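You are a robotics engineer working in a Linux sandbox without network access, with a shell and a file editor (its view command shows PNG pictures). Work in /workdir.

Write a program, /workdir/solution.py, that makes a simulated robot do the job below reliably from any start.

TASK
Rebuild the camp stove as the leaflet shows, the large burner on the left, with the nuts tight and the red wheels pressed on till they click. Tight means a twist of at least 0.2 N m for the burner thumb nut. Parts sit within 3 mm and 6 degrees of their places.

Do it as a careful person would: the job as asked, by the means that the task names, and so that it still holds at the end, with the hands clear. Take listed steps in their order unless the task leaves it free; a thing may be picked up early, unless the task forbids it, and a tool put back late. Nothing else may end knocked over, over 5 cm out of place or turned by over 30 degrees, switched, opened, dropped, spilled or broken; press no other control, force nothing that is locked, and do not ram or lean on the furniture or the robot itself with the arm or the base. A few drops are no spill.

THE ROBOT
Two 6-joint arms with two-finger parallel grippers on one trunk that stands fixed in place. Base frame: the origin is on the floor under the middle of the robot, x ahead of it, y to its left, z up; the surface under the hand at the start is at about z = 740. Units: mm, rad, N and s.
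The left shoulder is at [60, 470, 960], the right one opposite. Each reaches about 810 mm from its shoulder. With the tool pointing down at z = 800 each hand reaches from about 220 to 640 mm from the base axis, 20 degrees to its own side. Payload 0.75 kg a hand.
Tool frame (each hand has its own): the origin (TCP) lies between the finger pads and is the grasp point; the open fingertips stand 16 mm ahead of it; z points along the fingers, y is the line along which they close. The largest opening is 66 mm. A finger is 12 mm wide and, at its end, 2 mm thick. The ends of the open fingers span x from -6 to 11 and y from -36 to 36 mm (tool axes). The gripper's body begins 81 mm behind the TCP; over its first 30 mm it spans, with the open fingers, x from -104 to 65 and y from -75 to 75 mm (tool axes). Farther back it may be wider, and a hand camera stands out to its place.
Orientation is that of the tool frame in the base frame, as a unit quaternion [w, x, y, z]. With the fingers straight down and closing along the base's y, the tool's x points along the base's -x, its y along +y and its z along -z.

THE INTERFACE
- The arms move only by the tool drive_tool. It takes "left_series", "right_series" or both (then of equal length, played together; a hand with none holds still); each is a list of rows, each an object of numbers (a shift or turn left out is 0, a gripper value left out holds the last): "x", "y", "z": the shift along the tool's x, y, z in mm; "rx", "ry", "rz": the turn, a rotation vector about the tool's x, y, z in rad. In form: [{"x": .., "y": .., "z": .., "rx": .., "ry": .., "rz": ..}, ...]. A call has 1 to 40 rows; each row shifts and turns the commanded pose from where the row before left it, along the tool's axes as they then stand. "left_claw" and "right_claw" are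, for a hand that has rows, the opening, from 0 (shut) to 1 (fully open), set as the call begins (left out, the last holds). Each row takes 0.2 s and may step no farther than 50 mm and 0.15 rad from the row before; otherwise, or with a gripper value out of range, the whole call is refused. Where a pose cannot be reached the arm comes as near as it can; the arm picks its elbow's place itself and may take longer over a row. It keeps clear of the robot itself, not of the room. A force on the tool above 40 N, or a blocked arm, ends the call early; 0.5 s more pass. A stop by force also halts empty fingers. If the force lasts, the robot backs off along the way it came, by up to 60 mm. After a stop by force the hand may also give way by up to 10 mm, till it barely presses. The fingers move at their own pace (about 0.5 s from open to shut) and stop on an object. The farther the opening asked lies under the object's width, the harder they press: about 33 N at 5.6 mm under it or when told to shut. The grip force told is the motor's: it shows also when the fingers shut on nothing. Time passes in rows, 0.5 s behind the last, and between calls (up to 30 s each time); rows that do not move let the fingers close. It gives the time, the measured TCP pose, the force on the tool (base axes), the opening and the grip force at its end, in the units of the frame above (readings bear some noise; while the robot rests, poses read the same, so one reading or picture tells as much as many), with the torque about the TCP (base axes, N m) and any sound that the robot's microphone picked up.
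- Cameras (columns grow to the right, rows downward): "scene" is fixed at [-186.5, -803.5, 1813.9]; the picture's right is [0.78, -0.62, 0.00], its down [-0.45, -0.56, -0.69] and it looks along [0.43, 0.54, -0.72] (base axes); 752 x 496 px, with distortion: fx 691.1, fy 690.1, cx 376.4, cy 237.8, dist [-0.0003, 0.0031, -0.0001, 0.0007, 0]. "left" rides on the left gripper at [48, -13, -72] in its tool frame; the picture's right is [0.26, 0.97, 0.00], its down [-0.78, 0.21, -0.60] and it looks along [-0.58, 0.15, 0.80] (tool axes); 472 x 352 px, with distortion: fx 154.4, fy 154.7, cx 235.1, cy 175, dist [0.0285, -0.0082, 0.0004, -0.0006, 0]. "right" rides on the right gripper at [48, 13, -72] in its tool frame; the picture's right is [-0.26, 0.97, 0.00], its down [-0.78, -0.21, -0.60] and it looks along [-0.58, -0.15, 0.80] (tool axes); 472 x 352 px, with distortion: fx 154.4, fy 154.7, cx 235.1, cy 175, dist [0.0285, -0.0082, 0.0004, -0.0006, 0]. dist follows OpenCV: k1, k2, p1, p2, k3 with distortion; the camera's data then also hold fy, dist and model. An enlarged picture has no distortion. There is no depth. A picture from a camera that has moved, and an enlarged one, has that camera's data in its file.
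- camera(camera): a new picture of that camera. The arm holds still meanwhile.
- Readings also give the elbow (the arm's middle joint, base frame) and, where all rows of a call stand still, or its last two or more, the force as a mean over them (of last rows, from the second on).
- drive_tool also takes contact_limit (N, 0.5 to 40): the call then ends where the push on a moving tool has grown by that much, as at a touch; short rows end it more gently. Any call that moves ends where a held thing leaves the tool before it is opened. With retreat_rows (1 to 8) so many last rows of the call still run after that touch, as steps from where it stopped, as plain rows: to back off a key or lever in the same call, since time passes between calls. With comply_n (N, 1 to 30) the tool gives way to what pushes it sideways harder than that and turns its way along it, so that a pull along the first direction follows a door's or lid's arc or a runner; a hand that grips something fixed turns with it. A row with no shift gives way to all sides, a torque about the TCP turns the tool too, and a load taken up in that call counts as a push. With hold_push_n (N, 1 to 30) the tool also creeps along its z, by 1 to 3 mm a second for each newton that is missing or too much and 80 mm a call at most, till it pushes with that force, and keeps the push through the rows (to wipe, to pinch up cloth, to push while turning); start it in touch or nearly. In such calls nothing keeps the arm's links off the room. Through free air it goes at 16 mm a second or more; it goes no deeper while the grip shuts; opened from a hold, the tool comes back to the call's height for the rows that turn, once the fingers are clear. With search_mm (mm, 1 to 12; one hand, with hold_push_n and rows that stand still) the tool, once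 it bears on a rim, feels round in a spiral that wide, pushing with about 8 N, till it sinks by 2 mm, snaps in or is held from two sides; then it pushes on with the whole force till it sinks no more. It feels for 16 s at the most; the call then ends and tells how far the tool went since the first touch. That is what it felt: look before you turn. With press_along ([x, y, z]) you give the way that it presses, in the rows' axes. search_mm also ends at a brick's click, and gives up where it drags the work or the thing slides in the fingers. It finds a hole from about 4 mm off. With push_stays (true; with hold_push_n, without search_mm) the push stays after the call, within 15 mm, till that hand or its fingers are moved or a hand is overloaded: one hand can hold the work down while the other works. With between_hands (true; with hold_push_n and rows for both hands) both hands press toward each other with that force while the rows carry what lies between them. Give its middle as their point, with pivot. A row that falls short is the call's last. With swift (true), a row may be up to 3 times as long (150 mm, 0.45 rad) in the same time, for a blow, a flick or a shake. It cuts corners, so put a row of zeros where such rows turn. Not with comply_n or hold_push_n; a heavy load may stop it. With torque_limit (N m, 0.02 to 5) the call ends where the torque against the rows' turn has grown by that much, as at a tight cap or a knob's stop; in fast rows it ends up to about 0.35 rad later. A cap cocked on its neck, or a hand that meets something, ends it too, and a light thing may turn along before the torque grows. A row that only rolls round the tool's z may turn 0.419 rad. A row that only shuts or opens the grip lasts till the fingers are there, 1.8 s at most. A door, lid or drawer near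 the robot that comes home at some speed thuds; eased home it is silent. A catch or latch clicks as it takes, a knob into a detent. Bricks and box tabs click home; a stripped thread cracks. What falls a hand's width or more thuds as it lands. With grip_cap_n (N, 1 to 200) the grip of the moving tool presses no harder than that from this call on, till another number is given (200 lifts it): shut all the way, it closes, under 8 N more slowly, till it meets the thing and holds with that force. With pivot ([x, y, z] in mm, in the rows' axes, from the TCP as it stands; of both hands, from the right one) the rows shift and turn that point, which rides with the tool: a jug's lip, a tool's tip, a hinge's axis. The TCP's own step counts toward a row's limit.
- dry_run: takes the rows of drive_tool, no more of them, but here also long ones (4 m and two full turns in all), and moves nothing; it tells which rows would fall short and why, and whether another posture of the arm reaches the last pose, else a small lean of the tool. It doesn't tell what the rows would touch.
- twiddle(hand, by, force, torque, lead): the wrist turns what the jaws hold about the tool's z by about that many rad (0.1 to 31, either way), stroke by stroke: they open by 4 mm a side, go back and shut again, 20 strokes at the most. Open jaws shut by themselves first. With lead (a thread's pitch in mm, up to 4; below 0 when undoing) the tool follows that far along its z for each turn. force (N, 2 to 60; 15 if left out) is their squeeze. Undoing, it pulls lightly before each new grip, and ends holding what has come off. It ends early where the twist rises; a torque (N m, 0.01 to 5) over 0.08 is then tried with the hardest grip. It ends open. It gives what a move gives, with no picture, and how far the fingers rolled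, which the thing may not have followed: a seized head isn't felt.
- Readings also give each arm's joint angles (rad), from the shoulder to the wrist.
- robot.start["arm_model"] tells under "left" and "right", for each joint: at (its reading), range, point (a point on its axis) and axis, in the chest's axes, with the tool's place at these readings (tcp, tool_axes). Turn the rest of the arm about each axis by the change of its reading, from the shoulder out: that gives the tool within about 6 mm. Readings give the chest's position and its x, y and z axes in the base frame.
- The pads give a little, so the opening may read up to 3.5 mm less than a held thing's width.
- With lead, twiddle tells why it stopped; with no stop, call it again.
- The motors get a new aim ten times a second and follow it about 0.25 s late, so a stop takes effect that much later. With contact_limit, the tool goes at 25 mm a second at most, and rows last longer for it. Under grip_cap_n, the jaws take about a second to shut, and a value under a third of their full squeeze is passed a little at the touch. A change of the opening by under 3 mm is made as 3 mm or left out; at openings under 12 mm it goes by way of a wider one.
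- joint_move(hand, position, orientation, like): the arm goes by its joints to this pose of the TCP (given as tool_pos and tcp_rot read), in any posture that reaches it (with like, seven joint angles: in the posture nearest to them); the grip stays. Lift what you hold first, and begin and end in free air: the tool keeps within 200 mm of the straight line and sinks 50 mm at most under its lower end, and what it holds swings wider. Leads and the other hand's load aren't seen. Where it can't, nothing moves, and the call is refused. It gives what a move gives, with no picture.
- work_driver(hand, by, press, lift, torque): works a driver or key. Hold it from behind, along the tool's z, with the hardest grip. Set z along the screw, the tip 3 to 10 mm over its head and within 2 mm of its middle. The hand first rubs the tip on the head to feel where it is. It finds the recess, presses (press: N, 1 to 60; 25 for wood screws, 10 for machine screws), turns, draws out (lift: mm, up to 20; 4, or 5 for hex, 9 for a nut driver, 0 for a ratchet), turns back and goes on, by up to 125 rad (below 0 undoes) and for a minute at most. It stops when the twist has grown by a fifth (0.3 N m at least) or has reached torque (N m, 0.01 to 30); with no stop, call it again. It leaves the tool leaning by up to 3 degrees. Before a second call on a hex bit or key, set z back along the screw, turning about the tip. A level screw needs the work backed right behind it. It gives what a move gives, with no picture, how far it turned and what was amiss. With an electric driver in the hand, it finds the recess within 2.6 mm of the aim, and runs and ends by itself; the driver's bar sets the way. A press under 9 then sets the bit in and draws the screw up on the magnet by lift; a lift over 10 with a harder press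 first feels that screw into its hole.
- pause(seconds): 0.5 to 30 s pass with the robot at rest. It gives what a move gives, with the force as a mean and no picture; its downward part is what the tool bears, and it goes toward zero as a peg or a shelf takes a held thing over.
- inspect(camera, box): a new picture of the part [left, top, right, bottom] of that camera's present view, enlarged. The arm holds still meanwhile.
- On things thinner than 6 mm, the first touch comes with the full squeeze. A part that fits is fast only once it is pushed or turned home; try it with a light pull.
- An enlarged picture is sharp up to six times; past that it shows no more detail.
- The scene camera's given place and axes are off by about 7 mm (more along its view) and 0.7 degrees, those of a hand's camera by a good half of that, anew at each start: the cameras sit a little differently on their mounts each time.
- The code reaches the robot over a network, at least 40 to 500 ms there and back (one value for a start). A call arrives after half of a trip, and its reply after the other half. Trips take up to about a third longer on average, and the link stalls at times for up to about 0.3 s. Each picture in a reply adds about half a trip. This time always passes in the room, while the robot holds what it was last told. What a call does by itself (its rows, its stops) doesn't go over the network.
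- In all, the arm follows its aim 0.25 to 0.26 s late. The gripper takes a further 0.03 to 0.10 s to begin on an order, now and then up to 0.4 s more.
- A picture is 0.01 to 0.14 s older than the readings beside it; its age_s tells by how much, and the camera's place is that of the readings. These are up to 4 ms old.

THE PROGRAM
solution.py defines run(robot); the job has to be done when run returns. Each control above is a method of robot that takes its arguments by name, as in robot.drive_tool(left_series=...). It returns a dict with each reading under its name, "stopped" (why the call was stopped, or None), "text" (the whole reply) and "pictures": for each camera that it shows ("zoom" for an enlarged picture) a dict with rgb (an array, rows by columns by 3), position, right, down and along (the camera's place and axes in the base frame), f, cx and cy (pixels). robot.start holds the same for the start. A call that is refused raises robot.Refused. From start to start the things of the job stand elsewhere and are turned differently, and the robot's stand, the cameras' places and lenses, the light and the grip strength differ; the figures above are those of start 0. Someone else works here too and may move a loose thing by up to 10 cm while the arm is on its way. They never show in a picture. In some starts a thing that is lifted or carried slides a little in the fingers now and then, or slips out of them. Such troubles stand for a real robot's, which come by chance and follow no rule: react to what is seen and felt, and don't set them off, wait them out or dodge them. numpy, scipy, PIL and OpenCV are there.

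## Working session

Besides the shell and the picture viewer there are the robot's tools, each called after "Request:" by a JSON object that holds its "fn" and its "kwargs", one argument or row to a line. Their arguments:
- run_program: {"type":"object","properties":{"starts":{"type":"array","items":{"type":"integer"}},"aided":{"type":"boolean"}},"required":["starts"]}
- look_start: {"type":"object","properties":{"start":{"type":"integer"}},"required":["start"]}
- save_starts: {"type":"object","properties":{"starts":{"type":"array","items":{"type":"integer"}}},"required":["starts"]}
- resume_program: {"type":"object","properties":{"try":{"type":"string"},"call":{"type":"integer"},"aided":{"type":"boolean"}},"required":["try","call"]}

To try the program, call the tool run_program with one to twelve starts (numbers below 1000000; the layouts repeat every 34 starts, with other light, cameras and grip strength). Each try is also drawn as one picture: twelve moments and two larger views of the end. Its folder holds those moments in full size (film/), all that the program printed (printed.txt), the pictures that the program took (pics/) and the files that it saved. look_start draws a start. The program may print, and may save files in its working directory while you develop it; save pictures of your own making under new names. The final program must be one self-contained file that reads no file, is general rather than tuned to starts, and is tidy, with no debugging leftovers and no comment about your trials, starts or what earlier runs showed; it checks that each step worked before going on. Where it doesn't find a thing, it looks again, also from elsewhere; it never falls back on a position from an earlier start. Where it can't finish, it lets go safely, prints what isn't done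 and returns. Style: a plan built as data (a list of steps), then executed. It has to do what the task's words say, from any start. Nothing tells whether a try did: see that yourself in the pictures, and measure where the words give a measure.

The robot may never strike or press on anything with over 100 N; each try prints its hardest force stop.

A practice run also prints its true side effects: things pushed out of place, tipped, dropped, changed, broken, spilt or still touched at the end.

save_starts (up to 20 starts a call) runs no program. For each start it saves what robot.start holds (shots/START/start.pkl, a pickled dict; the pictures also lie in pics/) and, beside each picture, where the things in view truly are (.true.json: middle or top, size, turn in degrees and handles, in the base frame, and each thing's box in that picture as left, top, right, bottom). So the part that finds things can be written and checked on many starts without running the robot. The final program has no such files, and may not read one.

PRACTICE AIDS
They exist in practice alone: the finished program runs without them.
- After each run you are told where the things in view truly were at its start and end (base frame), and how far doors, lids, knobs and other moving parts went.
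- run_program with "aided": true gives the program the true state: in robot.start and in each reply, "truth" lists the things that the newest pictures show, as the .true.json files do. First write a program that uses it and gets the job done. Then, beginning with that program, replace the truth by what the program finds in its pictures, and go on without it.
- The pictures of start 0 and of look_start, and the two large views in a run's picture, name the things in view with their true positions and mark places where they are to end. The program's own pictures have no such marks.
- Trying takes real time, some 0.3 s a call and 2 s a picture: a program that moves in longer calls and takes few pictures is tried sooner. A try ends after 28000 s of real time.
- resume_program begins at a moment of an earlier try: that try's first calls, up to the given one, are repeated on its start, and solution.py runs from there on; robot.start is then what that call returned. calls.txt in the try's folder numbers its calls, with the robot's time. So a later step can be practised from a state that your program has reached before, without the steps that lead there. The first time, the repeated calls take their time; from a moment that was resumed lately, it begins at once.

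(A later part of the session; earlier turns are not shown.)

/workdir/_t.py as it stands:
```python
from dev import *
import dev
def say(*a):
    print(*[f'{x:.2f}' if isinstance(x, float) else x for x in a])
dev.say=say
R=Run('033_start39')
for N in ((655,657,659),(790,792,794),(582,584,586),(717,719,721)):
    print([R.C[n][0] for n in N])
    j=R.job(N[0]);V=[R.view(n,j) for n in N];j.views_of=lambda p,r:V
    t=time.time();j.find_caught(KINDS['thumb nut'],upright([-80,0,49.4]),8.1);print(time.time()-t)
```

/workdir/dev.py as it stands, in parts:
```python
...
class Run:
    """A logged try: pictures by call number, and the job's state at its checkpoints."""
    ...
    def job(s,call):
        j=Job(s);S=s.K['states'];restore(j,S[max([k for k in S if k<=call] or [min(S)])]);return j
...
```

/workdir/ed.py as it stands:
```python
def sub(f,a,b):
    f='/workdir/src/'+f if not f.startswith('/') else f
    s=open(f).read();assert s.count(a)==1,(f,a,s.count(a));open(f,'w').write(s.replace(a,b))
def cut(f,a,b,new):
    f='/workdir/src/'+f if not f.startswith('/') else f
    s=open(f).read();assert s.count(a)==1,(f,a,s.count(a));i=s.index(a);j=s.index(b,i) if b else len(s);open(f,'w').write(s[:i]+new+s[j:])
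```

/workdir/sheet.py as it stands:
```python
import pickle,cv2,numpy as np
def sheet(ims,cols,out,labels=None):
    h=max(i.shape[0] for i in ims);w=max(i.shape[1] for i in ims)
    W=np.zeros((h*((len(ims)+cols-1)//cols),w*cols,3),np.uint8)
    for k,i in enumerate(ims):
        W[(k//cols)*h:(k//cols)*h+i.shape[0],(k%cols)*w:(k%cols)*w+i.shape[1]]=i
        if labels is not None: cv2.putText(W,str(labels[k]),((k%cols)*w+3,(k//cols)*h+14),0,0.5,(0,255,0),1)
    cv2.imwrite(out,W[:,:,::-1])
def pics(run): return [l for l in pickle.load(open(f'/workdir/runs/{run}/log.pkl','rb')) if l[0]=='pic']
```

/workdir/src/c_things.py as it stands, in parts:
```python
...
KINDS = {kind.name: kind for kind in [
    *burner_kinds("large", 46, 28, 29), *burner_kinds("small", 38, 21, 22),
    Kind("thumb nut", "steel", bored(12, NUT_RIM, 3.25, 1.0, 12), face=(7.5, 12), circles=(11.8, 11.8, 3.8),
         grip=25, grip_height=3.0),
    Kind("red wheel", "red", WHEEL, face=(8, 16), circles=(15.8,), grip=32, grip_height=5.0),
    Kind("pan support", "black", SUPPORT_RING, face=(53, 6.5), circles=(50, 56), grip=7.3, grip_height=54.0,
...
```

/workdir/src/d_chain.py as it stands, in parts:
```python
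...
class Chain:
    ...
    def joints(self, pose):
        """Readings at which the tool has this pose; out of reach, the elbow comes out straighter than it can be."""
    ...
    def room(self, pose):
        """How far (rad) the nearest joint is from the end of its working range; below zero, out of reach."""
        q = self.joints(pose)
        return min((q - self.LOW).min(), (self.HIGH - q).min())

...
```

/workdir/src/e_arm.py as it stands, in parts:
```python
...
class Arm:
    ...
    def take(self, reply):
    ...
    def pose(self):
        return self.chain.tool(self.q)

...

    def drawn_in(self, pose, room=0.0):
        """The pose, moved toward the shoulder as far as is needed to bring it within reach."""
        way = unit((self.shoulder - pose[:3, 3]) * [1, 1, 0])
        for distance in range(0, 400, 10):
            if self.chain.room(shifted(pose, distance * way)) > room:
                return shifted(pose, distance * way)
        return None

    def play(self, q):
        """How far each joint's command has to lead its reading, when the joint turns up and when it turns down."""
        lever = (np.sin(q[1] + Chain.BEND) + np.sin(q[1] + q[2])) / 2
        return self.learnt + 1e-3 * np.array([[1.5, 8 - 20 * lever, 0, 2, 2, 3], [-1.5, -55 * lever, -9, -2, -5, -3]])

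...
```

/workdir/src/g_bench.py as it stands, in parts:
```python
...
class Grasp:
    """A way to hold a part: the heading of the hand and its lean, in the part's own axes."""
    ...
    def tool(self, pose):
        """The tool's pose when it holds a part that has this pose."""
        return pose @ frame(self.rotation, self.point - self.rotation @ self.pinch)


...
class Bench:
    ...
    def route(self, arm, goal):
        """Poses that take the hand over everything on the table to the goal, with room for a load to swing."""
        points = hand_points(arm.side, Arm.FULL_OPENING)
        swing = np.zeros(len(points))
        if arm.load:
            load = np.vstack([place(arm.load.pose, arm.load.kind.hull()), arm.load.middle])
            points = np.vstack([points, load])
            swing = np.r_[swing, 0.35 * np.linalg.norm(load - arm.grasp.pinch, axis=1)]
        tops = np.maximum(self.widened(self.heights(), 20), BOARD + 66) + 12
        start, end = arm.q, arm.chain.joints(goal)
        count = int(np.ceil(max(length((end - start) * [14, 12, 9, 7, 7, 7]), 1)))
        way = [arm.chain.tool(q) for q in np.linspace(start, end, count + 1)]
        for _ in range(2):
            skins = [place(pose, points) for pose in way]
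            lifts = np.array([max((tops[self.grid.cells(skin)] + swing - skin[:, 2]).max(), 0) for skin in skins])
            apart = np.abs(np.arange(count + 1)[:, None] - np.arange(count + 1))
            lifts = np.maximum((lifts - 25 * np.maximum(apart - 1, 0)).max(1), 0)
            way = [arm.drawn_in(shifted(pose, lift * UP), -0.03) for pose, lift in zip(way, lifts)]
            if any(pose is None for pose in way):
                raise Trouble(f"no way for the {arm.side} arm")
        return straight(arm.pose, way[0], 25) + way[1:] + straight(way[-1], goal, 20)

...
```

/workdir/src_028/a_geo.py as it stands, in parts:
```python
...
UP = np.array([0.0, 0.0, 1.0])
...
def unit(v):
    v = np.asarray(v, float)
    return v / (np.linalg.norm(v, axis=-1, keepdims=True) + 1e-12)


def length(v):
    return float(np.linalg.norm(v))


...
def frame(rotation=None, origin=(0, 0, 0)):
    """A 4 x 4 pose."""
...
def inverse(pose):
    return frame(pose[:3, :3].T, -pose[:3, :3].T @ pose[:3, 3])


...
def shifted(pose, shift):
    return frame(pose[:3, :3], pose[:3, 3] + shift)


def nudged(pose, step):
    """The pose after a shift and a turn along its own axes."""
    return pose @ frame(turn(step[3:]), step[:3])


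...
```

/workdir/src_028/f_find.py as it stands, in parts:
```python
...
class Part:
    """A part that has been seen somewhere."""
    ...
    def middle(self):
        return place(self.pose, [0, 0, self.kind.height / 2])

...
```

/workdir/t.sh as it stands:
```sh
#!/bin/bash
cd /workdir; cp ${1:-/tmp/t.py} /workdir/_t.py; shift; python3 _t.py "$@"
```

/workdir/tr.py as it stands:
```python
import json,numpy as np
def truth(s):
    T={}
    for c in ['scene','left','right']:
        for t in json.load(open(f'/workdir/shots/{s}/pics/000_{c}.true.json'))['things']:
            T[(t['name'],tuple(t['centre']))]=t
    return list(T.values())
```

```bash
cd /workdir && for s in 1010 1004 1005 1009; do echo == $s; grep -n -B9 -A7 "TROUBLE" runs/036_start$s/say.txt | grep -v "way cost" | cut -c1-175; done | head -230
```

```text
== 1010
408-[774 1386s]   refound stove 0.81 1100 [1.84 0.49 0.45 0.1  0.01 0.22]
409-[774 1386s] checkpoint 13
410-[774 1386s] STEP set a pan support round the large burner
413-[774 1386s] fetch pan support left Grasp 0.62 [743.16 311.85 778.46] direct
414-[777 1400s]   close look pan support 0.60 [744.67 311.3  777.99] [ 1.51 -0.54 -0.47] 4.68
415-[780 1406s]   down [ 0.61 -0.4   1.12] [ 4.9 -0.3  3.5]
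416-[781 1407s]   gripped 7.60 7.30 [ 0.35 -0.61  0.12]
417:[784 1412s] TROUBLE the left arm stopped: stopped in row 10 (left hand): the force on the tool passed its limit at 40 N (the readings are from after the stop); the command
418-[789 1417s]   in hand 0.60 0.59 0.60 537 [-0.34  0.06  0.84  0.1   0.55  0.03] 7.60
419-[793 1427s]   down [ 1.56 -0.71  1.93] [ 1.3 -2.2  5. ]
420-[799 1441s]   refound stove 0.81 1082 [-0.14  0.16  0.51  0.09  0.02  0.04]
423-[799 1441s] fetch pan support left Grasp 0.50 [641.56 219.29 781.  ] direct
424-[802 1455s]   close look pan support 0.64 [640.67 219.35 780.75] [-0.9   0.06 -0.25] 0.54
== 1004
277-[477 912s]   on seat thumb nut 0.64 [ 0.    0.09  0.55  0.22  0.66 -0.01]
278-[477 912s]   local stove 0.83 207 [-0.11  0.16  0.    0.    0.04  0.05]
279-[479 916s]   refound stove 0.84 940 [-0.8   0.37 -0.26 -0.06  0.02  0.  ]
280-[479 916s] checkpoint 12
281-[479 916s] STEP screw the thumb nut tight on the small burner
283-[479 916s] fetch thumb nut right Grasp 0.15 [ 395.45 -424.23  747.74] direct
284-[482 928s]   close look thumb nut 0.81 [ 395.77 -423.93  746.4 ] [ 0.32  0.3  -1.34] 0.47
285-[485 934s]   down [ 5.37 -1.29  6.47] [-0.4 -1.5 17.7]
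286:[485 934s] TROUBLE the fingers did not get down to the thumb nut
287-[493 950s]   refound stove 0.84 977 [ 0.33  0.16  0.1   0.02 -0.04  0.01]
289-[493 950s] fetch thumb nut right Grasp 0.15 [ 395.77 -423.93  746.4 ] direct
290-[496 963s]   close look thumb nut 0.05 [ 398.08 -422.33  751.28] [2.31 1.6  4.88] 8.20
291:[496 963s] TROUBLE the thumb nut is not where it was
292-[504 980s]   refound stove 0.84 970 [ 0.02 -0.55 -0.08 -0.13 -0.06  0.01]
293-[507 992s]   local stove 0.89 566 [-0.32 -0.16  0.26  0.16  0.21 -0.01]
294-[507 992s]   on seat thumb nut 0.18 [ 0.71  1.46  8.05  0.76  0.97 -0.06]
295-[509 996s]   local stove 0.86 555 [-0.18  0.09  0.6   0.08  0.15  0.01]
296-[509 996s]   on seat thumb nut 0.19 [ 0.92 -2.04  1.18 -0.21  1.86  0.05]
297-[511 1002s]   local stove 0.88 438 [-0.32  0.02  0.19 -0.08 -0.06 -0.06]
298-[511 1002s]   on seat thumb nut 0.21 [ 0.87 -0.32 -0.65  1.64  0.55 -0.01]
== 1005
71-[103 220s]   arrived [ 0.5   0.35 -1.36]
72-[107 225s]   local stove 0.76 436 [-0.48  0.04  0.19  0.07  0.04 -0.09]
73-[107 225s]   on seat small dish 0.44 [-0.76  1.34  0.77  7.79  4.83  0.15]
74-[107 225s] checkpoint 3
75-[107 225s] STEP fit the large ribbed ring as layer 2
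78-[107 225s] fetch large ribbed ring left Grasp 0.50 [518.33 136.65 752.56] direct
79-[110 238s]   close look large ribbed ring 0.02 [521.56 134.67 749.42] [ 3.23 -1.97 -3.14] 12.76
80:[110 238s] TROUBLE the large ribbed ring is not where it was
81-[118 257s]   refound stove 0.73 1353 [ 0.07  0.23  0.19 -0.1  -0.01 -0.1 ]
82-[120 261s]   local stove 0.68 388 [-0.5   0.17  0.19 -0.02  0.12  0.3 ]
83-[120 261s]   on seat large ribbed ring 0.07 [ 0.32  0.5   8.07 -0.72  2.54 -0.  ]
84-[122 265s]   local stove 0.69 414 [-0.61  0.02  0.03 -0.15  0.28 -0.06]
85-[122 265s]   on seat large ribbed ring 0.05 [-0.16 -0.51 -0.43  0.85 -1.47 -0.  ]
86-[124 270s]   local stove 0.74 405 [-0.63 -0.54  0.47  0.19 -0.04 -0.12]
87-[124 270s]   on seat large ribbed ring 0.04 [ 0.55 -0.25  4.74  2.84  1.87 -0.  ]
88-[127 283s]   part large ribbed ring [493.84 182.11 755.36] 0.52 0.61
91-[127 283s] fetch large ribbed ring left Grasp 0.50 [493.84 182.11 755.36] direct
92-[129 288s]   close look large ribbed ring 0.61 [494.36 181.47 753.14] [ 0.53 -0.63 -2.21] 0.10
93-[132 294s]   down [ 0.33 -0.13 -0.49] [-3.5  4.1  3.7]
94-[133 296s]   gripped 54.90 54 [ 0.41 -1.04 -0.79]
95:[136 300s] TROUBLE the left arm stopped: stopped in row 1 (left hand): the held thing left the tool; the commanded pose is now the measured one
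96-[144 318s]   refound stove 0.73 1353 [ 0.01 -0.09  0.28 -0.07 -0.03  0.12]
97-[146 322s]   local stove 0.68 386 [-0.56  0.07  0.19  0.05  0.13  0.16]
98-[146 322s]   on seat large ribbed ring 0.03 [-0.21  0.28  0.25  2.46  1.08 -0.01]
99-[148 326s]   local stove 0.70 416 [-0.51  0.1  -0.01 -0.1   0.21 -0.09]
100-[148 326s]   on seat large ribbed ring 0.05 [-0.29  0.49  2.25 -2.83  0.95  0.  ]
101-[150 332s]   local stove 0.74 417 [-1.03 -0.34  0.24  0.14  0.12 -0.15]
102-[150 332s]   on seat large ribbed ring 0.03 [-0.61 -0.84  2.06  1.78  2.58  0.  ]
--
205-[302 621s]   on seat large plate 0.61 [-0.5   0.54 -0.88  0.07  0.14 -0.  ]
206-[302 621s] checkpoint 10
207-[302 621s] STEP fit the small plate as layer 5
209-[302 621s] fetch small plate right Grasp 0.15 [ 340.83 -155.02  743.74] direct
210-[304 627s]   close look small plate 0.63 [ 340.94 -154.65  743.91] [0.12 0.38 0.17] 0.87
211-[307 632s]   down [1.51 2.16 1.62] [-1.5 -2.5  3.9]
212-[308 634s]   down [1.39 2.29 0.39] [-6.8 -8.   6.6]
213-[309 636s]   gripped 42.10 44 [1.72 2.81 0.41]
214:[311 639s] TROUBLE the right arm stopped: stopped in row 4 (right hand): the held thing left the tool; the commanded pose is now the measured one
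215-[318 651s]   refound stove 0.76 1264 [ 0.25  0.18  0.25 -0.02 -0.11 -0.03]
216-[320 654s]   local stove 0.82 590 [-0.6  -0.32  0.68  0.01  0.06 -0.1 ]
217-[320 654s]   on seat small plate 0.06 [-0.99 -0.45  0.22 -0.92 -1.66  0.  ]
218-[322 658s]   local stove 0.75 743 [-0.38 -0.23  0.33  0.11  0.15 -0.04]
219-[322 658s]   on seat small plate 0.07 [-0.49 -0.72 -8.66  0.94 -8.24  0.02]
220-[324 664s]   local stove 0.79 447 [-0.9  -0.2   0.42 -0.06 -0.04 -0.09]
221-[324 664s]   on seat small plate 0.05 [ 0.88  1.21 -6.95  1.88 -1.29  0.01]
--
293-[460 930s]   local stove 0.76 161 [-1.59 -0.53  1.29  0.36 -0.1   0.32]
294-[462 934s]    grip 23.40 [ 0.48 -0.08 -1.73] 0.03
295-[465 940s]    stroke 29 16.51 [-0.77  0.3  -1.53] []
296-[469 948s]    grip 23.70 [-0.82  0.31 -0.97] 0.05
297-[472 954s]    stroke 29 14.77 [-0.56  0.64 -1.07] []
298-[476 963s]    grip 23.70 [ 0.4   0.53 -1.25] -0.04
299-[479 969s]    stroke 29 13.03 [-0.86 -0.38 -0.93] []
300-[482 974s]   local stove 0.49 174 [-1.77  1.83 -1.18 -0.05  0.79  0.6 ]
301-[482 974s]   on seat thumb nut 0.62 [-1.34 -3.39  1.89  0.37 -0.95 -0.03]
302:[482 974s] TROUBLE the thumb nut is not on its stud
303-[490 995s]   refound stove 0.74 1216 [ 0.07 -2.68  0.27 -0.15 -0.15  0.48]
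304-[493 1008s]   local stove 0.79 511 [-0.87  0.22  0.23 -0.08 -0.01  0.13]
305-[493 1008s]   on seat thumb nut 0.70 [-0.76 -0.7   2.89  0.24  0.58 -0.02]
306-[493 1008s] tighten left 0.70 31
307-[495 1013s]   local stove 0.85 104 [-0.86  0.18  0.42 -0.06 -0.1   0.1 ]
308-[495 1013s]   on seat thumb nut 0.63 [ 0.31 -0.86  2.11 -0.52  0.25 -0.02]
309-[495 1013s]   local stove 0.85 104 [-0.86  0.18  0.42 -0.06 -0.1   0.1 ]
--
338-[585 1162s]   local stove 0.87 105 [ 0.13  1.   -0.07  0.1  -0.1   0.23]
339-[588 1175s]   refound stove 0.77 1196 [-0.24  1.37  0.43 -0.03 -0.02  0.33]
340-[588 1175s] checkpoint 12
341-[588 1175s] STEP screw the thumb nut tight on the small burner
343-[588 1175s] fetch thumb nut right Grasp 0.15 [ 418.07 -424.88  754.85] direct
344-[590 1182s]   close look thumb nut 0.75 [ 418.29 -422.97  755.33] [0.22 1.91 0.48] 0.48
345-[593 1188s]   down [ 0.71  0.27 -0.14] [2.1 0.2 3.4]
346-[594 1190s]   gripped 23.40 25 [ 0.25  0.06 -0.44]
347:[596 1194s] TROUBLE the right arm stopped: stopped in row 4 (right hand): the held thing left the tool; the commanded pose is now the measured one
348-[603 1206s]   refound stove 0.76 1196 [ 0.35 -0.24  0.36 -0.07 -0.07  0.06]
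349-[605 1210s]   local stove 0.82 620 [-0.33 -0.17  0.83 -0.05  0.11  0.01]
350-[605 1210s]   on seat thumb nut 0.18 [-2.39 -1.15  7.05  0.98 -0.28  0.  ]
351-[607 1214s]   local stove 0.76 734 [-0.01 -0.09  0.35  0.09  0.15 -0.09]
352-[607 1214s]   on seat thumb nut 0.17 [ 1.34  1.51  1.22 -0.76  0.91  0.01]
353-[609 1220s]   local stove 0.80 431 [-0.65 -0.41  0.32 -0.07 -0.05  0.04]
354-[609 1220s]   on seat thumb nut 0.17 [-1.08 -0.23  0.4   1.34 -1.35 -0.01]
== 1009
359-[721 1337s]   refound stove 0.80 1103 [ 0.19 -0.37  0.06 -0.06  0.07 -0.24]
360-[721 1337s] checkpoint 13
361-[721 1337s] STEP set a pan support round the large burner
364-[721 1337s] fetch pan support left Grasp 0.00 [630.79 390.   778.61] direct
365-[724 1349s]   close look pan support 0.71 [631.36 389.64 777.75] [ 0.57 -0.36 -0.86] 4.99
366-[727 1355s]   down [0.75 0.42 0.76] [ 4.7 -0.6  2.8]
367-[728 1356s]   gripped 0.00 7.30 [ 0.3  -0.11  0.17]
368:[728 1356s] TROUBLE the fingers missed the pan support
369-[736 1374s]   refound stove 0.80 1092 [-0.01  0.06  0.53 -0.04  0.    0.11]
372-[736 1374s] fetch pan support left Grasp 0.00 [631.36 389.64 777.75] direct
373-[739 1387s]   close look pan support 0.13 [629.95 384.13 779.87] [-1.41 -5.51  2.12] 13.20
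374:[739 1387s] TROUBLE the pan support is not where it was
375-[747 1406s]   refound stove 0.79 1092 [-0.19 -0.11  0.4  -0.02  0.03  0.02]
376-[750 1418s]   local stove 0.77 286 [-0.03  0.53  0.2   0.14 -0.07  0.12]
377-[750 1418s]   on seat pan support 0.08 [ 1.27  0.22 -2.44 -1.12 -0.37  1.26]
378-[752 1422s]   local stove 0.79 181 [ 0.5   0.6   0.78 -0.16 -0.11  0.24]
379-[752 1422s]   on seat pan support 0.07 [ 0.23 -0.22 -2.11 -0.56  0.    0.35]
380-[754 1428s]   local stove 0.80 261 [-0.28  0.37  0.1   0.16  0.02 -0.06]
381-[754 1428s]   on seat pan support 0.07 [ 0.81 -1.4  -8.72  1.94  1.3   0.06]
```

```bash
cd /workdir && cat > /tmp/t.py <<'E'
from dev import *
R=Run('036_start1010');j=R.job(784);a=j.arms[0]
for n in range(780,790):
    c=R.C[n];S=c[2]
    print(n,c[0],len(c[1].get('left_series',[])),S.get('clock'),S.get('left_tool_pos'),S.get('left_wrist_force'),S.get('left_torque'),S.get('left_joint angles'),S.get('heard'))
print(R.C[784][2]['text'][:900])
S=R.C[783][2];w,x,y,z=S['left_tcp_rot'];T=frame(Rotation.from_quat([x,y,z,w]).as_matrix(),S['left_tool_pos'])
cmd=[m for m in R.K['moves'] if m[1]==783][-1][2];T=a.told.tool(cmd)
for k,r in enumerate(R.C[784][1]['left_series']):
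    T=nudged(T,np.array([r.get(x,0) for x in('x','y','z','rx','ry','rz')]));q=a.told.joints(T)
    print(k+1,q,a.chain.tool(q)[:3,3])
print(j.bench.leaflet,j.bench.stove)
E
./t.sh
```

```text
780 drive_tool 8 1405.8 [730.9, 332.8, 822.2] [4.9, -0.3, 3.5] [0.07, 0.19, -0.05] [0.133, 1.061, 0.0, 0.731, 0.319, 0.838, -0.499] None
781 drive_tool 3 1407.1 [730.7, 332.6, 821.2] [-9.7, 1.1, 4.7] [0.08, -0.08, 0.06] [0.133, 1.061, 0.0, 0.731, 0.323, 0.838, -0.499] None
782 drive_tool 3 1408.3 [729.6, 333.7, 827.7] [4.0, -0.2, -7.7] [0.01, -0.15, 0.04] [0.133, 1.054, 0.0, 0.721, 0.307, 0.864, -0.49] None
783 drive_tool 4 1409.7 [728.7, 333.5, 862.4] [-2.9, 1.0, -7.6] [-0.03, -0.09, 0.05] [0.133, 1.025, 0.0, 0.658, 0.286, 0.965, -0.456] None
784 drive_tool 20 1412.4 [691.7, 232.0, 897.3] [-16.9, 6.7, -5.0] [-0.04, -0.1, 0.04] [0.316, 1.004, 0.0, 0.557, 0.171, 1.117, -0.255] None
785 pause 0 1413.4 [692.4, 232.0, 901.5] [-20.7, 6.7, -5.1] [-0.1, -0.1, 0.02] [0.316, 1.004, 0.0, 0.546, 0.169, 1.124, -0.255] None
786 drive_tool 7 1415.4 [674.7, 239.4, 993.3] [1.4, -1.2, -7.6] [-0.08, -0.11, -0.02] [0.311, 0.86, 0.0, 0.524, 0.166, 1.262, -0.243] None
787 joint_move 0 1416.3 [673.6, 240.2, 978.6] [-15.5, 5.7, -4.5] [-0.04, -0.07, 0.02] [0.311, 0.878, 0.0, 0.529, 0.164, 1.269, -0.241] None
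788 joint_move 0 1417.1 [673.7, 240.2, 978.5] [-11.5, 3.9, -4.1] [-0.02, 0.0, -0.01] [0.311, 0.88, 0.0, 0.527, 0.164, 1.269, -0.241] None
789 inspect 0 None None None None None None
clock: 1412.4
left_tool_pos: [691.7, 232.0, 897.3]
left_tcp_rot: [0.227, 0.254, 0.936, -0.09]
left_wrist_force: [-16.9, 6.7, -5.0]
left_torque: [-0.04, -0.1, 0.04]
left_width: 7.6
left_gripper_force: 33.2
left_joint angles: [0.316, 1.004, 0.0, 0.557, 0.171, 1.117, -0.255]
left_elbow: [331.0, 382.0, 1071.1]
right_tool_pos: [311.2, -476.8, 1019.8]
right_tcp_rot: [0.008, 0.01, 1.0, 0.009]
right_wrist_force: [-1.9, 1.0, -0.6]
right_torque: [-0.01, -0.13, -0.01]
right_width: 0.0
right_gripper_force: 23.4
right_joint angles: [-0.044, -0.356, 0.0, 2.068, 0.019, 1.414, -0.026]
right_elbow: [10.9, -468.0, 1262.0]
left joints allow a turn about the tool's z of: [2.793, -3.316]
chest position: [0.1, -0.1, 960.1]
chest axes: [[1.0, 0.0, -0.0001], [0.0, 1.0, -0.0001], [0.0001, 0.0001, 1.0]]
stops so far: 1, the hardest at 40 N
stopped in row 10 (left hand): the force on the tool passed its limit at 4
1 [-0.13  0.96  0.65 -0.28  0.96  0.45] [725.11 329.99 904.73]
2 [-0.13  0.93  0.65 -0.28  1.    0.44] [721.38 330.67 924.88]
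3 [-0.13  0.9   0.63 -0.27  1.04  0.43] [717.57 331.41 944.83]
4 [-0.13  0.88  0.6  -0.27  1.08  0.41] [713.83 332.13 964.83]
5 [-0.13  0.87  0.56 -0.26  1.14  0.4 ] [709.98 332.82 984.78]
6 [-0.19  1.01  0.36 -0.22  1.23  0.33] [710.72 296.76 960.34]
7 [-0.25  0.91  0.48 -0.2   1.16  0.3 ] [699.26 265.86 986.69]
8 [-0.3   0.87  0.55 -0.18  1.11  0.27] [687.32 235.2  986.18]
9 [-0.36  0.84  0.62 -0.16  1.07  0.24] [673.79 205.3  985.57]
10 [-0.41  0.81  0.68 -0.14  1.02  0.2 ] [658.73 176.19 984.79]
11 [-0.47  0.78  0.74 -0.12  0.98  0.17] [642.08 147.95 983.95]
12 [-0.52  0.76  0.79 -0.09  0.94  0.13] [623.87 120.65 983.52]
13 [-0.58  0.73  0.81 -0.07  0.94  0.09] [603.66  94.7  994.64]
14 [-0.63  0.7   0.84 -0.04  0.92  0.05] [ 582.34   69.88 1001.44]
15 [-0.69  0.67  0.87 -0.02  0.9   0.01] [ 559.71   46.27 1008.21]
16 [-0.74  0.65  0.93  0.    0.86 -0.04] [ 536.23   23.64 1007.3 ]
17 [-0.74  0.7   0.97  0.    0.81 -0.04] [538.86  24.27 960.69]
18 [-0.74  0.71  1.01  0.    0.76 -0.04] [538.94  24.18 943.5 ]
19 [-0.74  0.71  1.01  0.    0.76 -0.04] [538.94  24.18 943.5 ]
20 [-0.74  0.71  1.01  0.    0.76 -0.04] [538.94  24.18 943.5 ]
[[  1.     0.1    0.   771.31]
 [ -0.1    1.     0.   -21.63]
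 [  0.     0.     1.   740.  ]
 [  0.     0.     0.     1.  ]] [[  0.05   1.     0.   564.78]
 [ -1.     0.05   0.   -78.37]
 [  0.     0.     1.   787.5 ]
 [  0.     0.     0.     1.  ]]
```

View /workdir/runs/036_start1010/film.png

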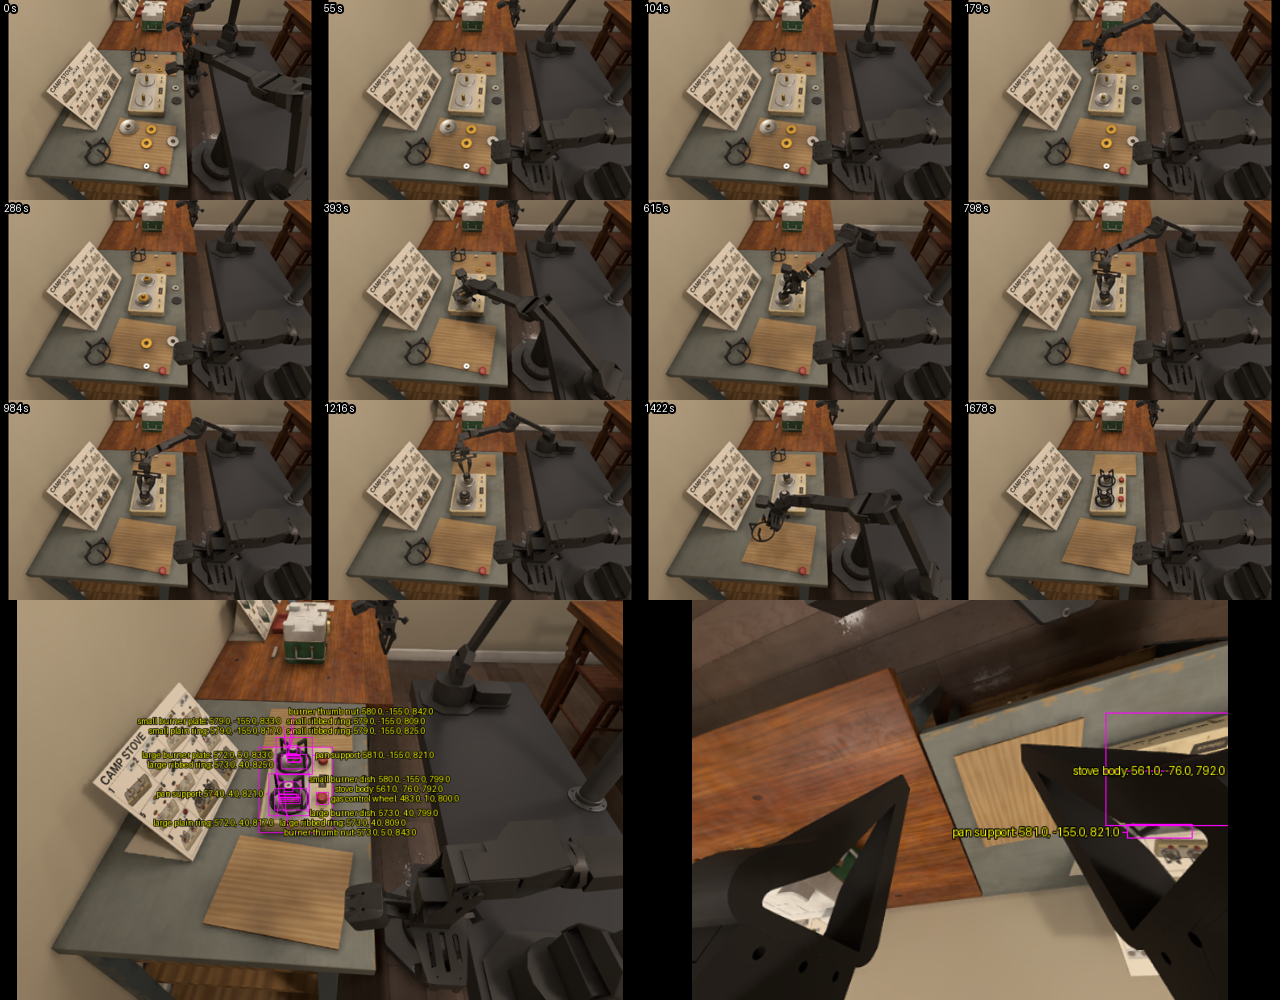

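```bash
cd /workdir && cat > _e.py <<'E'
from ed import *
cut('e_arm.py','    def drawn_in(','    def play(','''    def drawn_in(self, pose, room=0.0, bend=0.0):
        """The pose, moved toward the shoulder as far as is needed to bring it within reach and to bend the elbow."""
        way = unit((self.shoulder - pose[:3, 3]) * [1, 1, 0])
        for distance in range(0, 400, 5):
            nearer = shifted(pose, distance * way)
            if self.chain.room(nearer) > room and self.chain.joints(nearer)[2] > bend:
                return nearer
        return None

''')
sub('g_bench.py','''arm.drawn_in(shifted(pose, lift * UP), -0.03)''','''arm.drawn_in(shifted(pose, lift * UP), -0.03, 0.55)''')
E
python3 _e.py; grep -n "drawn_in" src/*.py; cat > /tmp/t.py <<'E'
from dev import *
R=Run('036_start1010');j=R.job(784);a=j.arms[0]
h=[h for h in R.K['hand'] if h[0]==789][0]
a.take(R.C[783][2]);a.load=Part(KINDS[h[1]],h[2]);a.grasp=Grasp(a.load.kind,0,0.62)
j.bench.loose=[p for p in j.bench.loose if length(p.middle[:2]-[743,311])>30]
cmd=[m for m in R.K['moves'] if m[1]==783][-1][2];T=a.told.tool(cmd)
for r in R.C[784][1]['left_series']: T=nudged(T,np.array([r.get(x,0) for x in('x','y','z','rx','ry','rz')]))
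for p in j.bench.route(a,a.chain.tool(a.told.joints(T))): print(a.chain.joints(p),p[:3,3])
# zigzags in all logged moves
for d in sorted(glob.glob('runs/036_start*')):
    R=Run(d[5:]);j=R.job(200);prev={};bad=[]
    for m in R.K['moves']:
        side,n=m[0],m[1];a=j.arms[side=='right'];c=R.C[n]
        if side in prev and c[0]=='drive_tool' and len(c[1][side+'_series'])>6:
            T=a.told.tool(m[2]);Q=[m[2]]
            for r in c[1][side+'_series'][::-1]:
                T=T@inverse(nudged(np.eye(4),np.array([r.get(x,0) for x in('x','y','z','rx','ry','rz')])));Q.append(a.told.joints(T))
            Q=np.array(Q);z=np.abs(np.diff(Q[:,1:3],2,axis=0)).max()
            if z>0.22: bad.append((n,round(z,2),round(Q[:,2].min(),2)))
        prev[side]=1
    print(d,[(int(a),float(b),float(c)) for a,b,c in bad])
E
./t.sh
```

```text
src/e_arm.py:59:    def drawn_in(self, pose, room=0.0, bend=0.0):
src/e_arm.py:152:        goal = self.drawn_in(shifted(self.pose, height * UP), -0.05)
src/g_bench.py:150:            way = [arm.drawn_in(shifted(pose, lift * UP), -0.03, 0.55) for pose, lift in zip(way, lifts)]
src/h_scout.py:44:        return next((pose for pose in poses if arm.chain.room(pose) > 0.08), arm.drawn_in(poses[0], 0.08))
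src/h_scout.py:49:        return arm.drawn_in(frame(rotation, [x, side * y, z] - rotation @ [48, 0, -72]), 0.03)
[-0.13  0.99  0.66 -0.28  1.    0.44] [714.9  329.71 880.61]
[-0.13  0.96  0.65 -0.27  1.04  0.43] [712.45 330.24 900.92]
[-0.13  0.94  0.62 -0.27  1.08  0.42] [710.01 330.76 921.22]
[-0.13  0.93  0.58 -0.26  1.14  0.4 ] [707.56 331.28 941.53]
[-0.19  0.9   0.6  -0.24  1.13  0.36] [699.4  300.23 948.74]
[-0.24  0.92  0.58 -0.21  1.12  0.32] [694.32 268.14 948.58]
[-0.3   0.93  0.56 -0.18  1.11  0.28] [687.43 236.15 948.27]
[-0.35  0.89  0.62 -0.16  1.07  0.24] [674.13 206.36 947.83]
[-0.41  0.86  0.69 -0.14  1.02  0.21] [659.23 177.33 947.31]
[-0.46  0.83  0.75 -0.12  0.97  0.17] [642.76 149.16 946.67]
[-0.52  0.81  0.8  -0.09  0.93  0.13] [624.79 121.94 945.9 ]
[-0.57  0.78  0.82 -0.07  0.92  0.09] [605.36  95.74 957.11]
[-0.63  0.75  0.86 -0.05  0.9   0.05] [584.53  70.67 964.84]
[-0.68  0.72  0.89 -0.02  0.89  0.01] [562.37  46.79 972.6 ]
[-0.74  0.7   0.94  0.    0.84 -0.04] [538.94  24.18 971.98]
[-0.74  0.7   0.98  0.    0.8  -0.04] [538.94  24.18 957.74]
[-0.74  0.71  1.01  0.    0.76 -0.04] [538.94  24.18 943.5 ]
runs/036_start1000 [(900, 0.23, 0.57)]
runs/036_start1001 []
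runs/036_start1002 []
runs/036_start1003 []
runs/036_start1004 []
runs/036_start1005 []
runs/036_start1006 [(348, 0.24, 0.56)]
runs/036_start1007 [(323, 0.22, 0.59), (328, 0.25, 0.56), (332, 0.23, 0.59)]
runs/036_start1008 [(649, 0.24, 0.57)]
runs/036_start1009 [(385, 0.23, 0.59)]
runs/036_start1010 [(350, 0.23, 0.58), (622, 0.22, 0.63), (689, 0.24, 0.59)]
runs/036_start39 [(523, 0.47, 0.32)]
```

```bash
cd /workdir && grep -n "^\[5[12][0-9] " runs/036_start39/say.txt | cut -c1-150; cat > /tmp/t.py <<'E'
from dev import *
R=Run('036_start39');j=R.job(523)
m=[m for m in R.K['moves'] if m[1]==523][-1];side=m[0];a=j.arms[side=='right'];c=R.C[523]
T=a.told.tool(m[2]);Q=[m[2]]
for r in c[1][side+'_series'][::-1]:
    T=T@inverse(nudged(np.eye(4),np.array([r.get(x,0) for x in('x','y','z','rx','ry','rz')])));Q.append(a.told.joints(T))
for q in Q[::-1]: print(side,q,a.chain.tool(q)[:3,3])
E
./t.sh
```

```text
301:[513 999s]   in hand 0.66 0.66 0.66 131 [ 0.85 -0.03 -0.93 -0.11 -0.73  0.  ] 23.90
302:[514 999s]   local stove 0.83 413 [-0.08 -0.29  0.67  0.12  0.11 -0.11]
303:[517 1004s]   down [ 0.23  0.1  -0.11] [ 0.9 -0.7  6.3]
304:[518 1004s]   in hand 0.67 0.67 0.67 131 [ 0.17 -0.05 -0.18 -0.04 -0.15  0.  ] 23.90
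305:[518 1004s]   arrived [0.39 0.16 5.21]
306:[522 1010s]   local stove 0.83 460 [ 0.05 -0.65  0.37  0.    0.08 -0.07]
307:[522 1010s]   on seat thumb nut 0.60 [-0.18  0.35  5.33  0.37  0.   -0.  ]
308:[522 1010s] tighten right 0.42 47
309:[524 1015s]   local stove 0.78 429 [-1.05  1.87  3.26  0.22  0.19 -0.04]
310:[524 1015s]   on seat thumb nut 0.74 [0.09 0.28 5.75 0.38 0.22 0.04]
311:[524 1015s]   local stove 0.78 429 [-0.    0.    3.26  0.22  0.18 -0.  ]
312:[527 1021s]   down [ 1.27 -0.04  2.4 ] [2.  1.1 2.9]
313:[528 1022s]   down [3.99 1.56 1.68] [-15.5  -9.   -0.1]
314:[529 1024s]   down [4.07 1.01 0.71] [3.4 1.6 2.9]
right [ 0.68  0.68  0.97 -0.06  1.14  0.02] [529.96 -76.48 946.7 ]
right [ 0.68  0.68  0.97 -0.06  1.14  0.02] [529.96 -76.48 946.7 ]
right [ 0.68  0.68  0.97 -0.06  1.14  0.02] [529.96 -76.48 946.7 ]
right [ 0.67  0.74  0.92 -0.03  1.18 -0.09] [531.45 -77.77 920.38]
right [ 0.66  0.77  0.87  0.    1.21 -0.2 ] [532.87 -76.93 919.65]
right [ 0.65  0.79  0.83  0.03  1.25 -0.3 ] [533.95 -76.13 919.13]
right [ 0.64  0.82  0.78  0.06  1.29 -0.41] [534.97 -75.41 918.66]
right [ 0.63  0.84  0.74  0.1   1.33 -0.52] [535.55 -74.82 918.4 ]
right [ 0.62  0.87  0.69  0.13  1.37 -0.63] [535.98 -74.42 918.28]
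right [ 0.6   0.89  0.65  0.16  1.4  -0.74] [536.1  -74.15 918.3 ]
right [ 0.59  0.92  0.6   0.19  1.44 -0.85] [536.06 -74.04 918.58]
right [ 0.58  0.94  0.55  0.22  1.48 -0.95] [535.76 -74.23 918.87]
right [ 0.57  0.97  0.51  0.25  1.52 -1.06] [535.18 -74.61 919.32]
right [ 0.56  0.99  0.46  0.28  1.56 -1.17] [534.35 -75.28 920.  ]
right [ 0.55  1.02  0.42  0.31  1.59 -1.28] [533.31 -76.23 920.72]
right [ 0.54  1.05  0.37  0.35  1.63 -1.39] [532.12 -77.56 921.55]
right [ 0.53  0.9   0.58  0.37  1.55 -1.54] [524.31 -84.86 943.76]
right [ 0.54  1.07  0.32  0.38  1.67 -1.49] [529.05 -77.02 922.45]
right [ 0.54  1.07  0.32  0.38  1.67 -1.49] [529.05 -77.02 922.45]
right [ 0.54  1.07  0.32  0.38  1.67 -1.49] [529.05 -77.02 922.45]
```

```bash
cd /workdir && cat runs/0{28,29,33,36}_start*/say.txt | grep TROUBLE | sed 's/.*TROUBLE //; s/row [0-9]*/row N/; s/large //; s/small //; s/left\b/X/; s/right\b/X/g; s/(left/(X/' | cut -c1-100 | sort | uniq -c | sort -rn; grep -h "tighten " runs/036_start*/say.txt | awk '{print $4,$5,$6}' | paste - - - - - - - -; grep -h "tight after" runs/036_start*/say.txt | awk '{print $5,$6}' | paste - - - - - - - -; grep -c HEARD runs/036_start*/say.txt;  cat runs/036_start*/say.txt | grep HEARD | sed 's/.*HEARD//' | sort | uniq -c
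```

```text
     10 the thumb nut is not on its stud
     10 the X arm stopped: stopped in row N (X hand): the held thing X the tool; the commanded pose is now t
      9 the X arm stopped: stopped in row N (X hand): the held thing left the tool; the commanded pose is no
      7 no hand can bring the dish to its place
      6 the ribbed ring is not where it was
      4 the fingers missed the thumb nut
      3 the thumb nut is not where it was
      3 the dish is not where it was
      3 out of the X arm's reach
      2 the thumb nut does not go on
      2 the red wheel needs another grasp
      2 the red wheel has tipped in the fingers
      2 the pan support is not where it was
      2 the X arm stopped: stopped in row N (X hand): the force on the tool passed its limit at 40 N (the re
      1 the thumb nut binds before it is down
      1 the ribbed ring has tipped in the fingers
      1 the plate needs another grasp
      1 the plate has tipped in the fingers
      1 the plain ring is not where it was
      1 the plain ring has tipped in the fingers
      1 the plain ring does not go on
      1 the fingers missed the plain ring
      1 the fingers missed the pan support
      1 the fingers missed the dish
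      1 the fingers did not get down to the thumb nut
      1 the fingers did not get down to the ribbed ring
      1 the fingers did not get down to the dish
      1 the dish needs another grasp
      1 the dish has tipped in the fingers
      1 the dish does not come within reach
      1 the X arm does not get there
      1 no pan support is to be seen
right 0.80 13	right 0.62 41	right 0.00 51	right 0.00 51	left 0.70 30	right 0.00 51	left 0.56 37	right 0.00 51
left 0.00 51	right 0.30 51	left 0.70 30	left 0.70 31	right 0.00 51	left 0.62 38	right 0.50 44	left 0.70 33
right 0.00 51	left 0.00 51	left 0.70 27	left 0.50 50	right 0.00 51	right 0.80 23	right 0.62 46	left 0.62 35
right 0.42 47							
40.62 -1.81	38.28 -0.34	41.04 0.95	40.02 -0.59	41.34 -3.96	39.96 -2.55	39.72 -0.69	36.96 -1.52
40.08 0.18	40.32 -1.98	12.12 0.42	39.60 -0.82	40.98 -0.93	39.30 -1.95	39.24 -1.23	40.02 -0.78
40.32 -2.45	40.50 -2.01	41.34 -1.84	40.68 -1.79	40.14 -2.78	38.46 0.98	38.40 0.28	39.00 -0.64
runs/036_start1000/say.txt:2
runs/036_start1001/say.txt:2
runs/036_start1002/say.txt:2
runs/036_start1003/say.txt:2
runs/036_start1004/say.txt:2
runs/036_start1005/say.txt:2
runs/036_start1006/say.txt:2
runs/036_start1007/say.txt:2
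runs/036_start1008/say.txt:2
runs/036_start1009/say.txt:2
runs/036_start1010/say.txt:2
runs/036_start39/say.txt:2
     24  snap
```

```bash
cd /workdir && grep -B6 -A4 "out of the .* reach\|does not get there\|passed its limit\|needs another grasp" runs/0{28,29,33,36}_start*/say.txt | grep -v "way cost\|start1010\|028_start14" | cut -c6-190
```

```text
028_start24/say.txt-[804 1706s] STEP set a pan support round the small burner
028_start24/say.txt-[804 1706s] fetch pan support right Grasp 0.15 [ 688.3  -459.88  781.69] direct
028_start24/say.txt-[807 1719s]   close look pan support 0.72 [ 688.94 -459.29  780.74] [ 0.64  0.58 -0.95] 0.36
028_start24/say.txt-[811 1727s]   down [-0.22  0.06 -0.24] [1.2 0.2 3.3]
028_start24/say.txt-[812 1729s]   gripped 7.30 7.30 [-0.32  0.06 -0.74]
028_start24/say.txt:[815 1736s] TROUBLE the right arm does not get there
028_start24/say.txt-[820 1743s]   refound stove 0.54 932 [ 0.2   0.25  0.41  0.03  0.08 -0.04]
028_start24/say.txt-[822 1748s]   local stove 0.51 331 [-0.45  0.19  0.61  0.15  0.16 -0.02]
028_start24/say.txt-[822 1748s]   on seat pan support 0.19 [ 1.69  2.17 -5.74 -2.12 -0.86 -0.38]
028_start24/say.txt-[824 1752s]   local stove 0.65 245 [-0.11  0.1   0.59  0.13 -0.    0.  ]

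028_start31/say.txt-[180 335s] checkpoint 6
028_start31/say.txt-[180 335s] STEP fit the small plain ring as layer 3
028_start31/say.txt-[180 335s] fetch small plain ring right Grasp 0.15 [ 328.77 -409.33  742.9 ] direct
028_start31/say.txt-[183 348s]   close look small plain ring 0.75 [ 329.67 -409.58  742.53] [ 0.9  -0.26 -0.38] 0.35
028_start31/say.txt-[186 354s]   down [ 0.59  0.78 -0.15] [0.2 0.7 9.7]
028_start31/say.txt:[187 354s] TROUBLE the right arm stopped: stopped in row 1 (right hand): the force on the tool passed its limit at 40 N (the readings are from after the stop); the c
028_start31/say.txt-[194 367s]   refound stove 0.83 1016 [0.14 0.14 0.48 0.15 0.06 0.  ]
028_start31/say.txt-[194 367s] fetch small plain ring right Grasp 0.15 [ 329.67 -409.58  742.53] direct
028_start31/say.txt-[196 375s]   close look small plain ring 0.63 [ 331.43 -409.7   744.56] [ 1.76 -0.11  2.03] 1.27

029_start35/say.txt-[78 156s]   down [ 0.1  -0.94  2.05] [ 2.2 -2.3  6.3]
029_start35/say.txt-[79 158s]   down [ 0.11 -1.1   2.06] [-9.5 12.6  2.3]
029_start35/say.txt-[80 159s]   down [ 1.   -2.8   2.15] [-9.1 13.8  4.7]
029_start35/say.txt-[83 164s] fetch large dish right Grasp 0.15 [450.  -90.  793.5] direct
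029_start35/say.txt-[86 176s]   close look large dish 0.52 [451.33 -93.71 790.46] [ 1.33 -3.71 -3.04] 0.50
029_start35/say.txt:[86 176s] TROUBLE the large dish needs another grasp
029_start35/say.txt-[93 188s]   refound stove 0.65 1037 [-0.02  0.03 -0.54  0.13 -0.14 -0.04]
029_start35/say.txt-[93 188s] fetch large dish right Poke 0.00 [451.33 -93.71 790.46] [450.   -90.   784.46]
029_start35/say.txt-[95 194s]   close look large dish 0.57 [451.57 -93.54 790.67] [0.24 0.17 0.22] 2.53

029_start45/say.txt-[478 1032s]   on seat thumb nut 0.66 [-0.29  0.27  1.33 -0.28  0.16 -0.01]
029_start45/say.txt-[478 1032s]   local stove 0.77 259 [ 1.11  1.44  0.65  0.07  0.03 -0.49]
029_start45/say.txt-[480 1036s]    grip 23.30 [0.72 0.61 0.77] -0.08
029_start45/say.txt-[484 1045s]    stroke 45 8.43 [0.12 0.05 0.45] []
029_start45/say.txt-[487 1054s]   level [ 4.56 -4.43  8.36]
029_start45/say.txt-[488 1056s]   level [ 4.44 -4.25 -2.97]
029_start45/say.txt:[488 1056s] TROUBLE out of the left arm's reach
029_start45/say.txt-[495 1068s]   refound stove 0.82 1119 [ 0.83  1.87  0.23  0.    0.01 -0.62]
029_start45/say.txt-[495 1068s] tighten left 0.62 45
029_start45/say.txt-[497 1074s]   local stove 0.86 140 [ 0.7  -0.05  0.47 -0.   -0.06 -0.03]
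029_start45/say.txt-[497 1074s]   on seat thumb nut 0.71 [ 0.42 -0.33  1.41 -0.2  -0.33  0.01]

029_start53/say.txt-[848 1457s]   on seat red wheel 0.83 [ 0.39  0.4  -1.39 -0.38 -0.65  0.05]
029_start53/say.txt-[848 1457s] checkpoint 16
029_start53/say.txt-[848 1457s] STEP press a red wheel on for the small burner
029_start53/say.txt-[848 1457s] fetch red wheel right Grasp 0.00 [ 285.01 -449.86  749.46] direct
029_start53/say.txt-[851 1467s]   close look red wheel 0.62 [ 286.68 -450.17  747.22] [ 1.66 -0.31 -2.24] 7.93
029_start53/say.txt:[851 1467s] TROUBLE the red wheel needs another grasp
029_start53/say.txt-[858 1480s]   refound stove 0.72 894 [ 0.16 -0.15  0.74  0.08 -0.08 -0.02]
029_start53/say.txt-[858 1480s] fetch red wheel right Grasp -0.15 [ 286.68 -450.17  747.22] direct
029_start53/say.txt-[860 1487s]   close look red wheel 0.66 [ 286.66 -450.49  749.3 ] [-0.02 -0.32  2.08] 23.24

036_start1000/say.txt-[391 789s]   on seat large plate 0.69 [ 0.22 -0.93 -0.45 -0.05  0.26 -0.  ]
036_start1000/say.txt-[391 789s] checkpoint 10
036_start1000/say.txt-[391 789s] STEP fit the small plate as layer 5
036_start1000/say.txt-[391 789s] fetch small plate right Grasp 0.30 [ 415.99 -434.65  749.47] direct
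036_start1000/say.txt-[393 796s]   close look small plate 0.68 [ 415.98 -433.77  750.97] [-0.01  0.87  1.49] 20.95
036_start1000/say.txt:[393 796s] TROUBLE the small plate needs another grasp
036_start1000/say.txt-[400 809s]   refound stove 0.80 1040 [-0.78  0.06  0.01  0.06 -0.   -0.13]
036_start1000/say.txt-[400 809s] fetch small plate right Grasp -0.30 [ 415.98 -433.77  750.97] [ 530. -270.  748.]
036_start1000/say.txt-[402 817s]   close look small plate 0.80 [ 416.12 -434.02  751.49] [ 0.14 -0.24  0.53] 21.17

036_start1007/say.txt-[862 1754s]   on seat red wheel 0.75 [ 0.29  0.23 -1.19 -0.85 -0.61  0.06]
036_start1007/say.txt-[862 1754s] checkpoint 16
036_start1007/say.txt-[862 1754s] STEP press a red wheel on for the small burner
036_start1007/say.txt-[862 1754s] fetch red wheel right Grasp 0.15 [ 352.36 -440.24  750.6 ] direct
036_start1007/say.txt-[865 1768s]   close look red wheel 0.76 [ 354.25 -439.93  753.42] [1.88 0.3  2.82] 23.94
036_start1007/say.txt:[865 1768s] TROUBLE the red wheel needs another grasp
036_start1007/say.txt-[872 1783s]   refound stove 0.84 878 [ 0.29 -0.7   0.41 -0.1  -0.03 -0.07]
036_start1007/say.txt-[872 1783s] fetch red wheel right Grasp -0.30 [ 354.25 -439.93  753.42] direct
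036_start1007/say.txt-[874 1791s]   close look red wheel 0.89 [ 354.65 -439.73  754.32] [0.41 0.2  0.9 ] 25.16
```

```bash
cd /workdir && python3 build.py dev
```

```text
2058 lines
```

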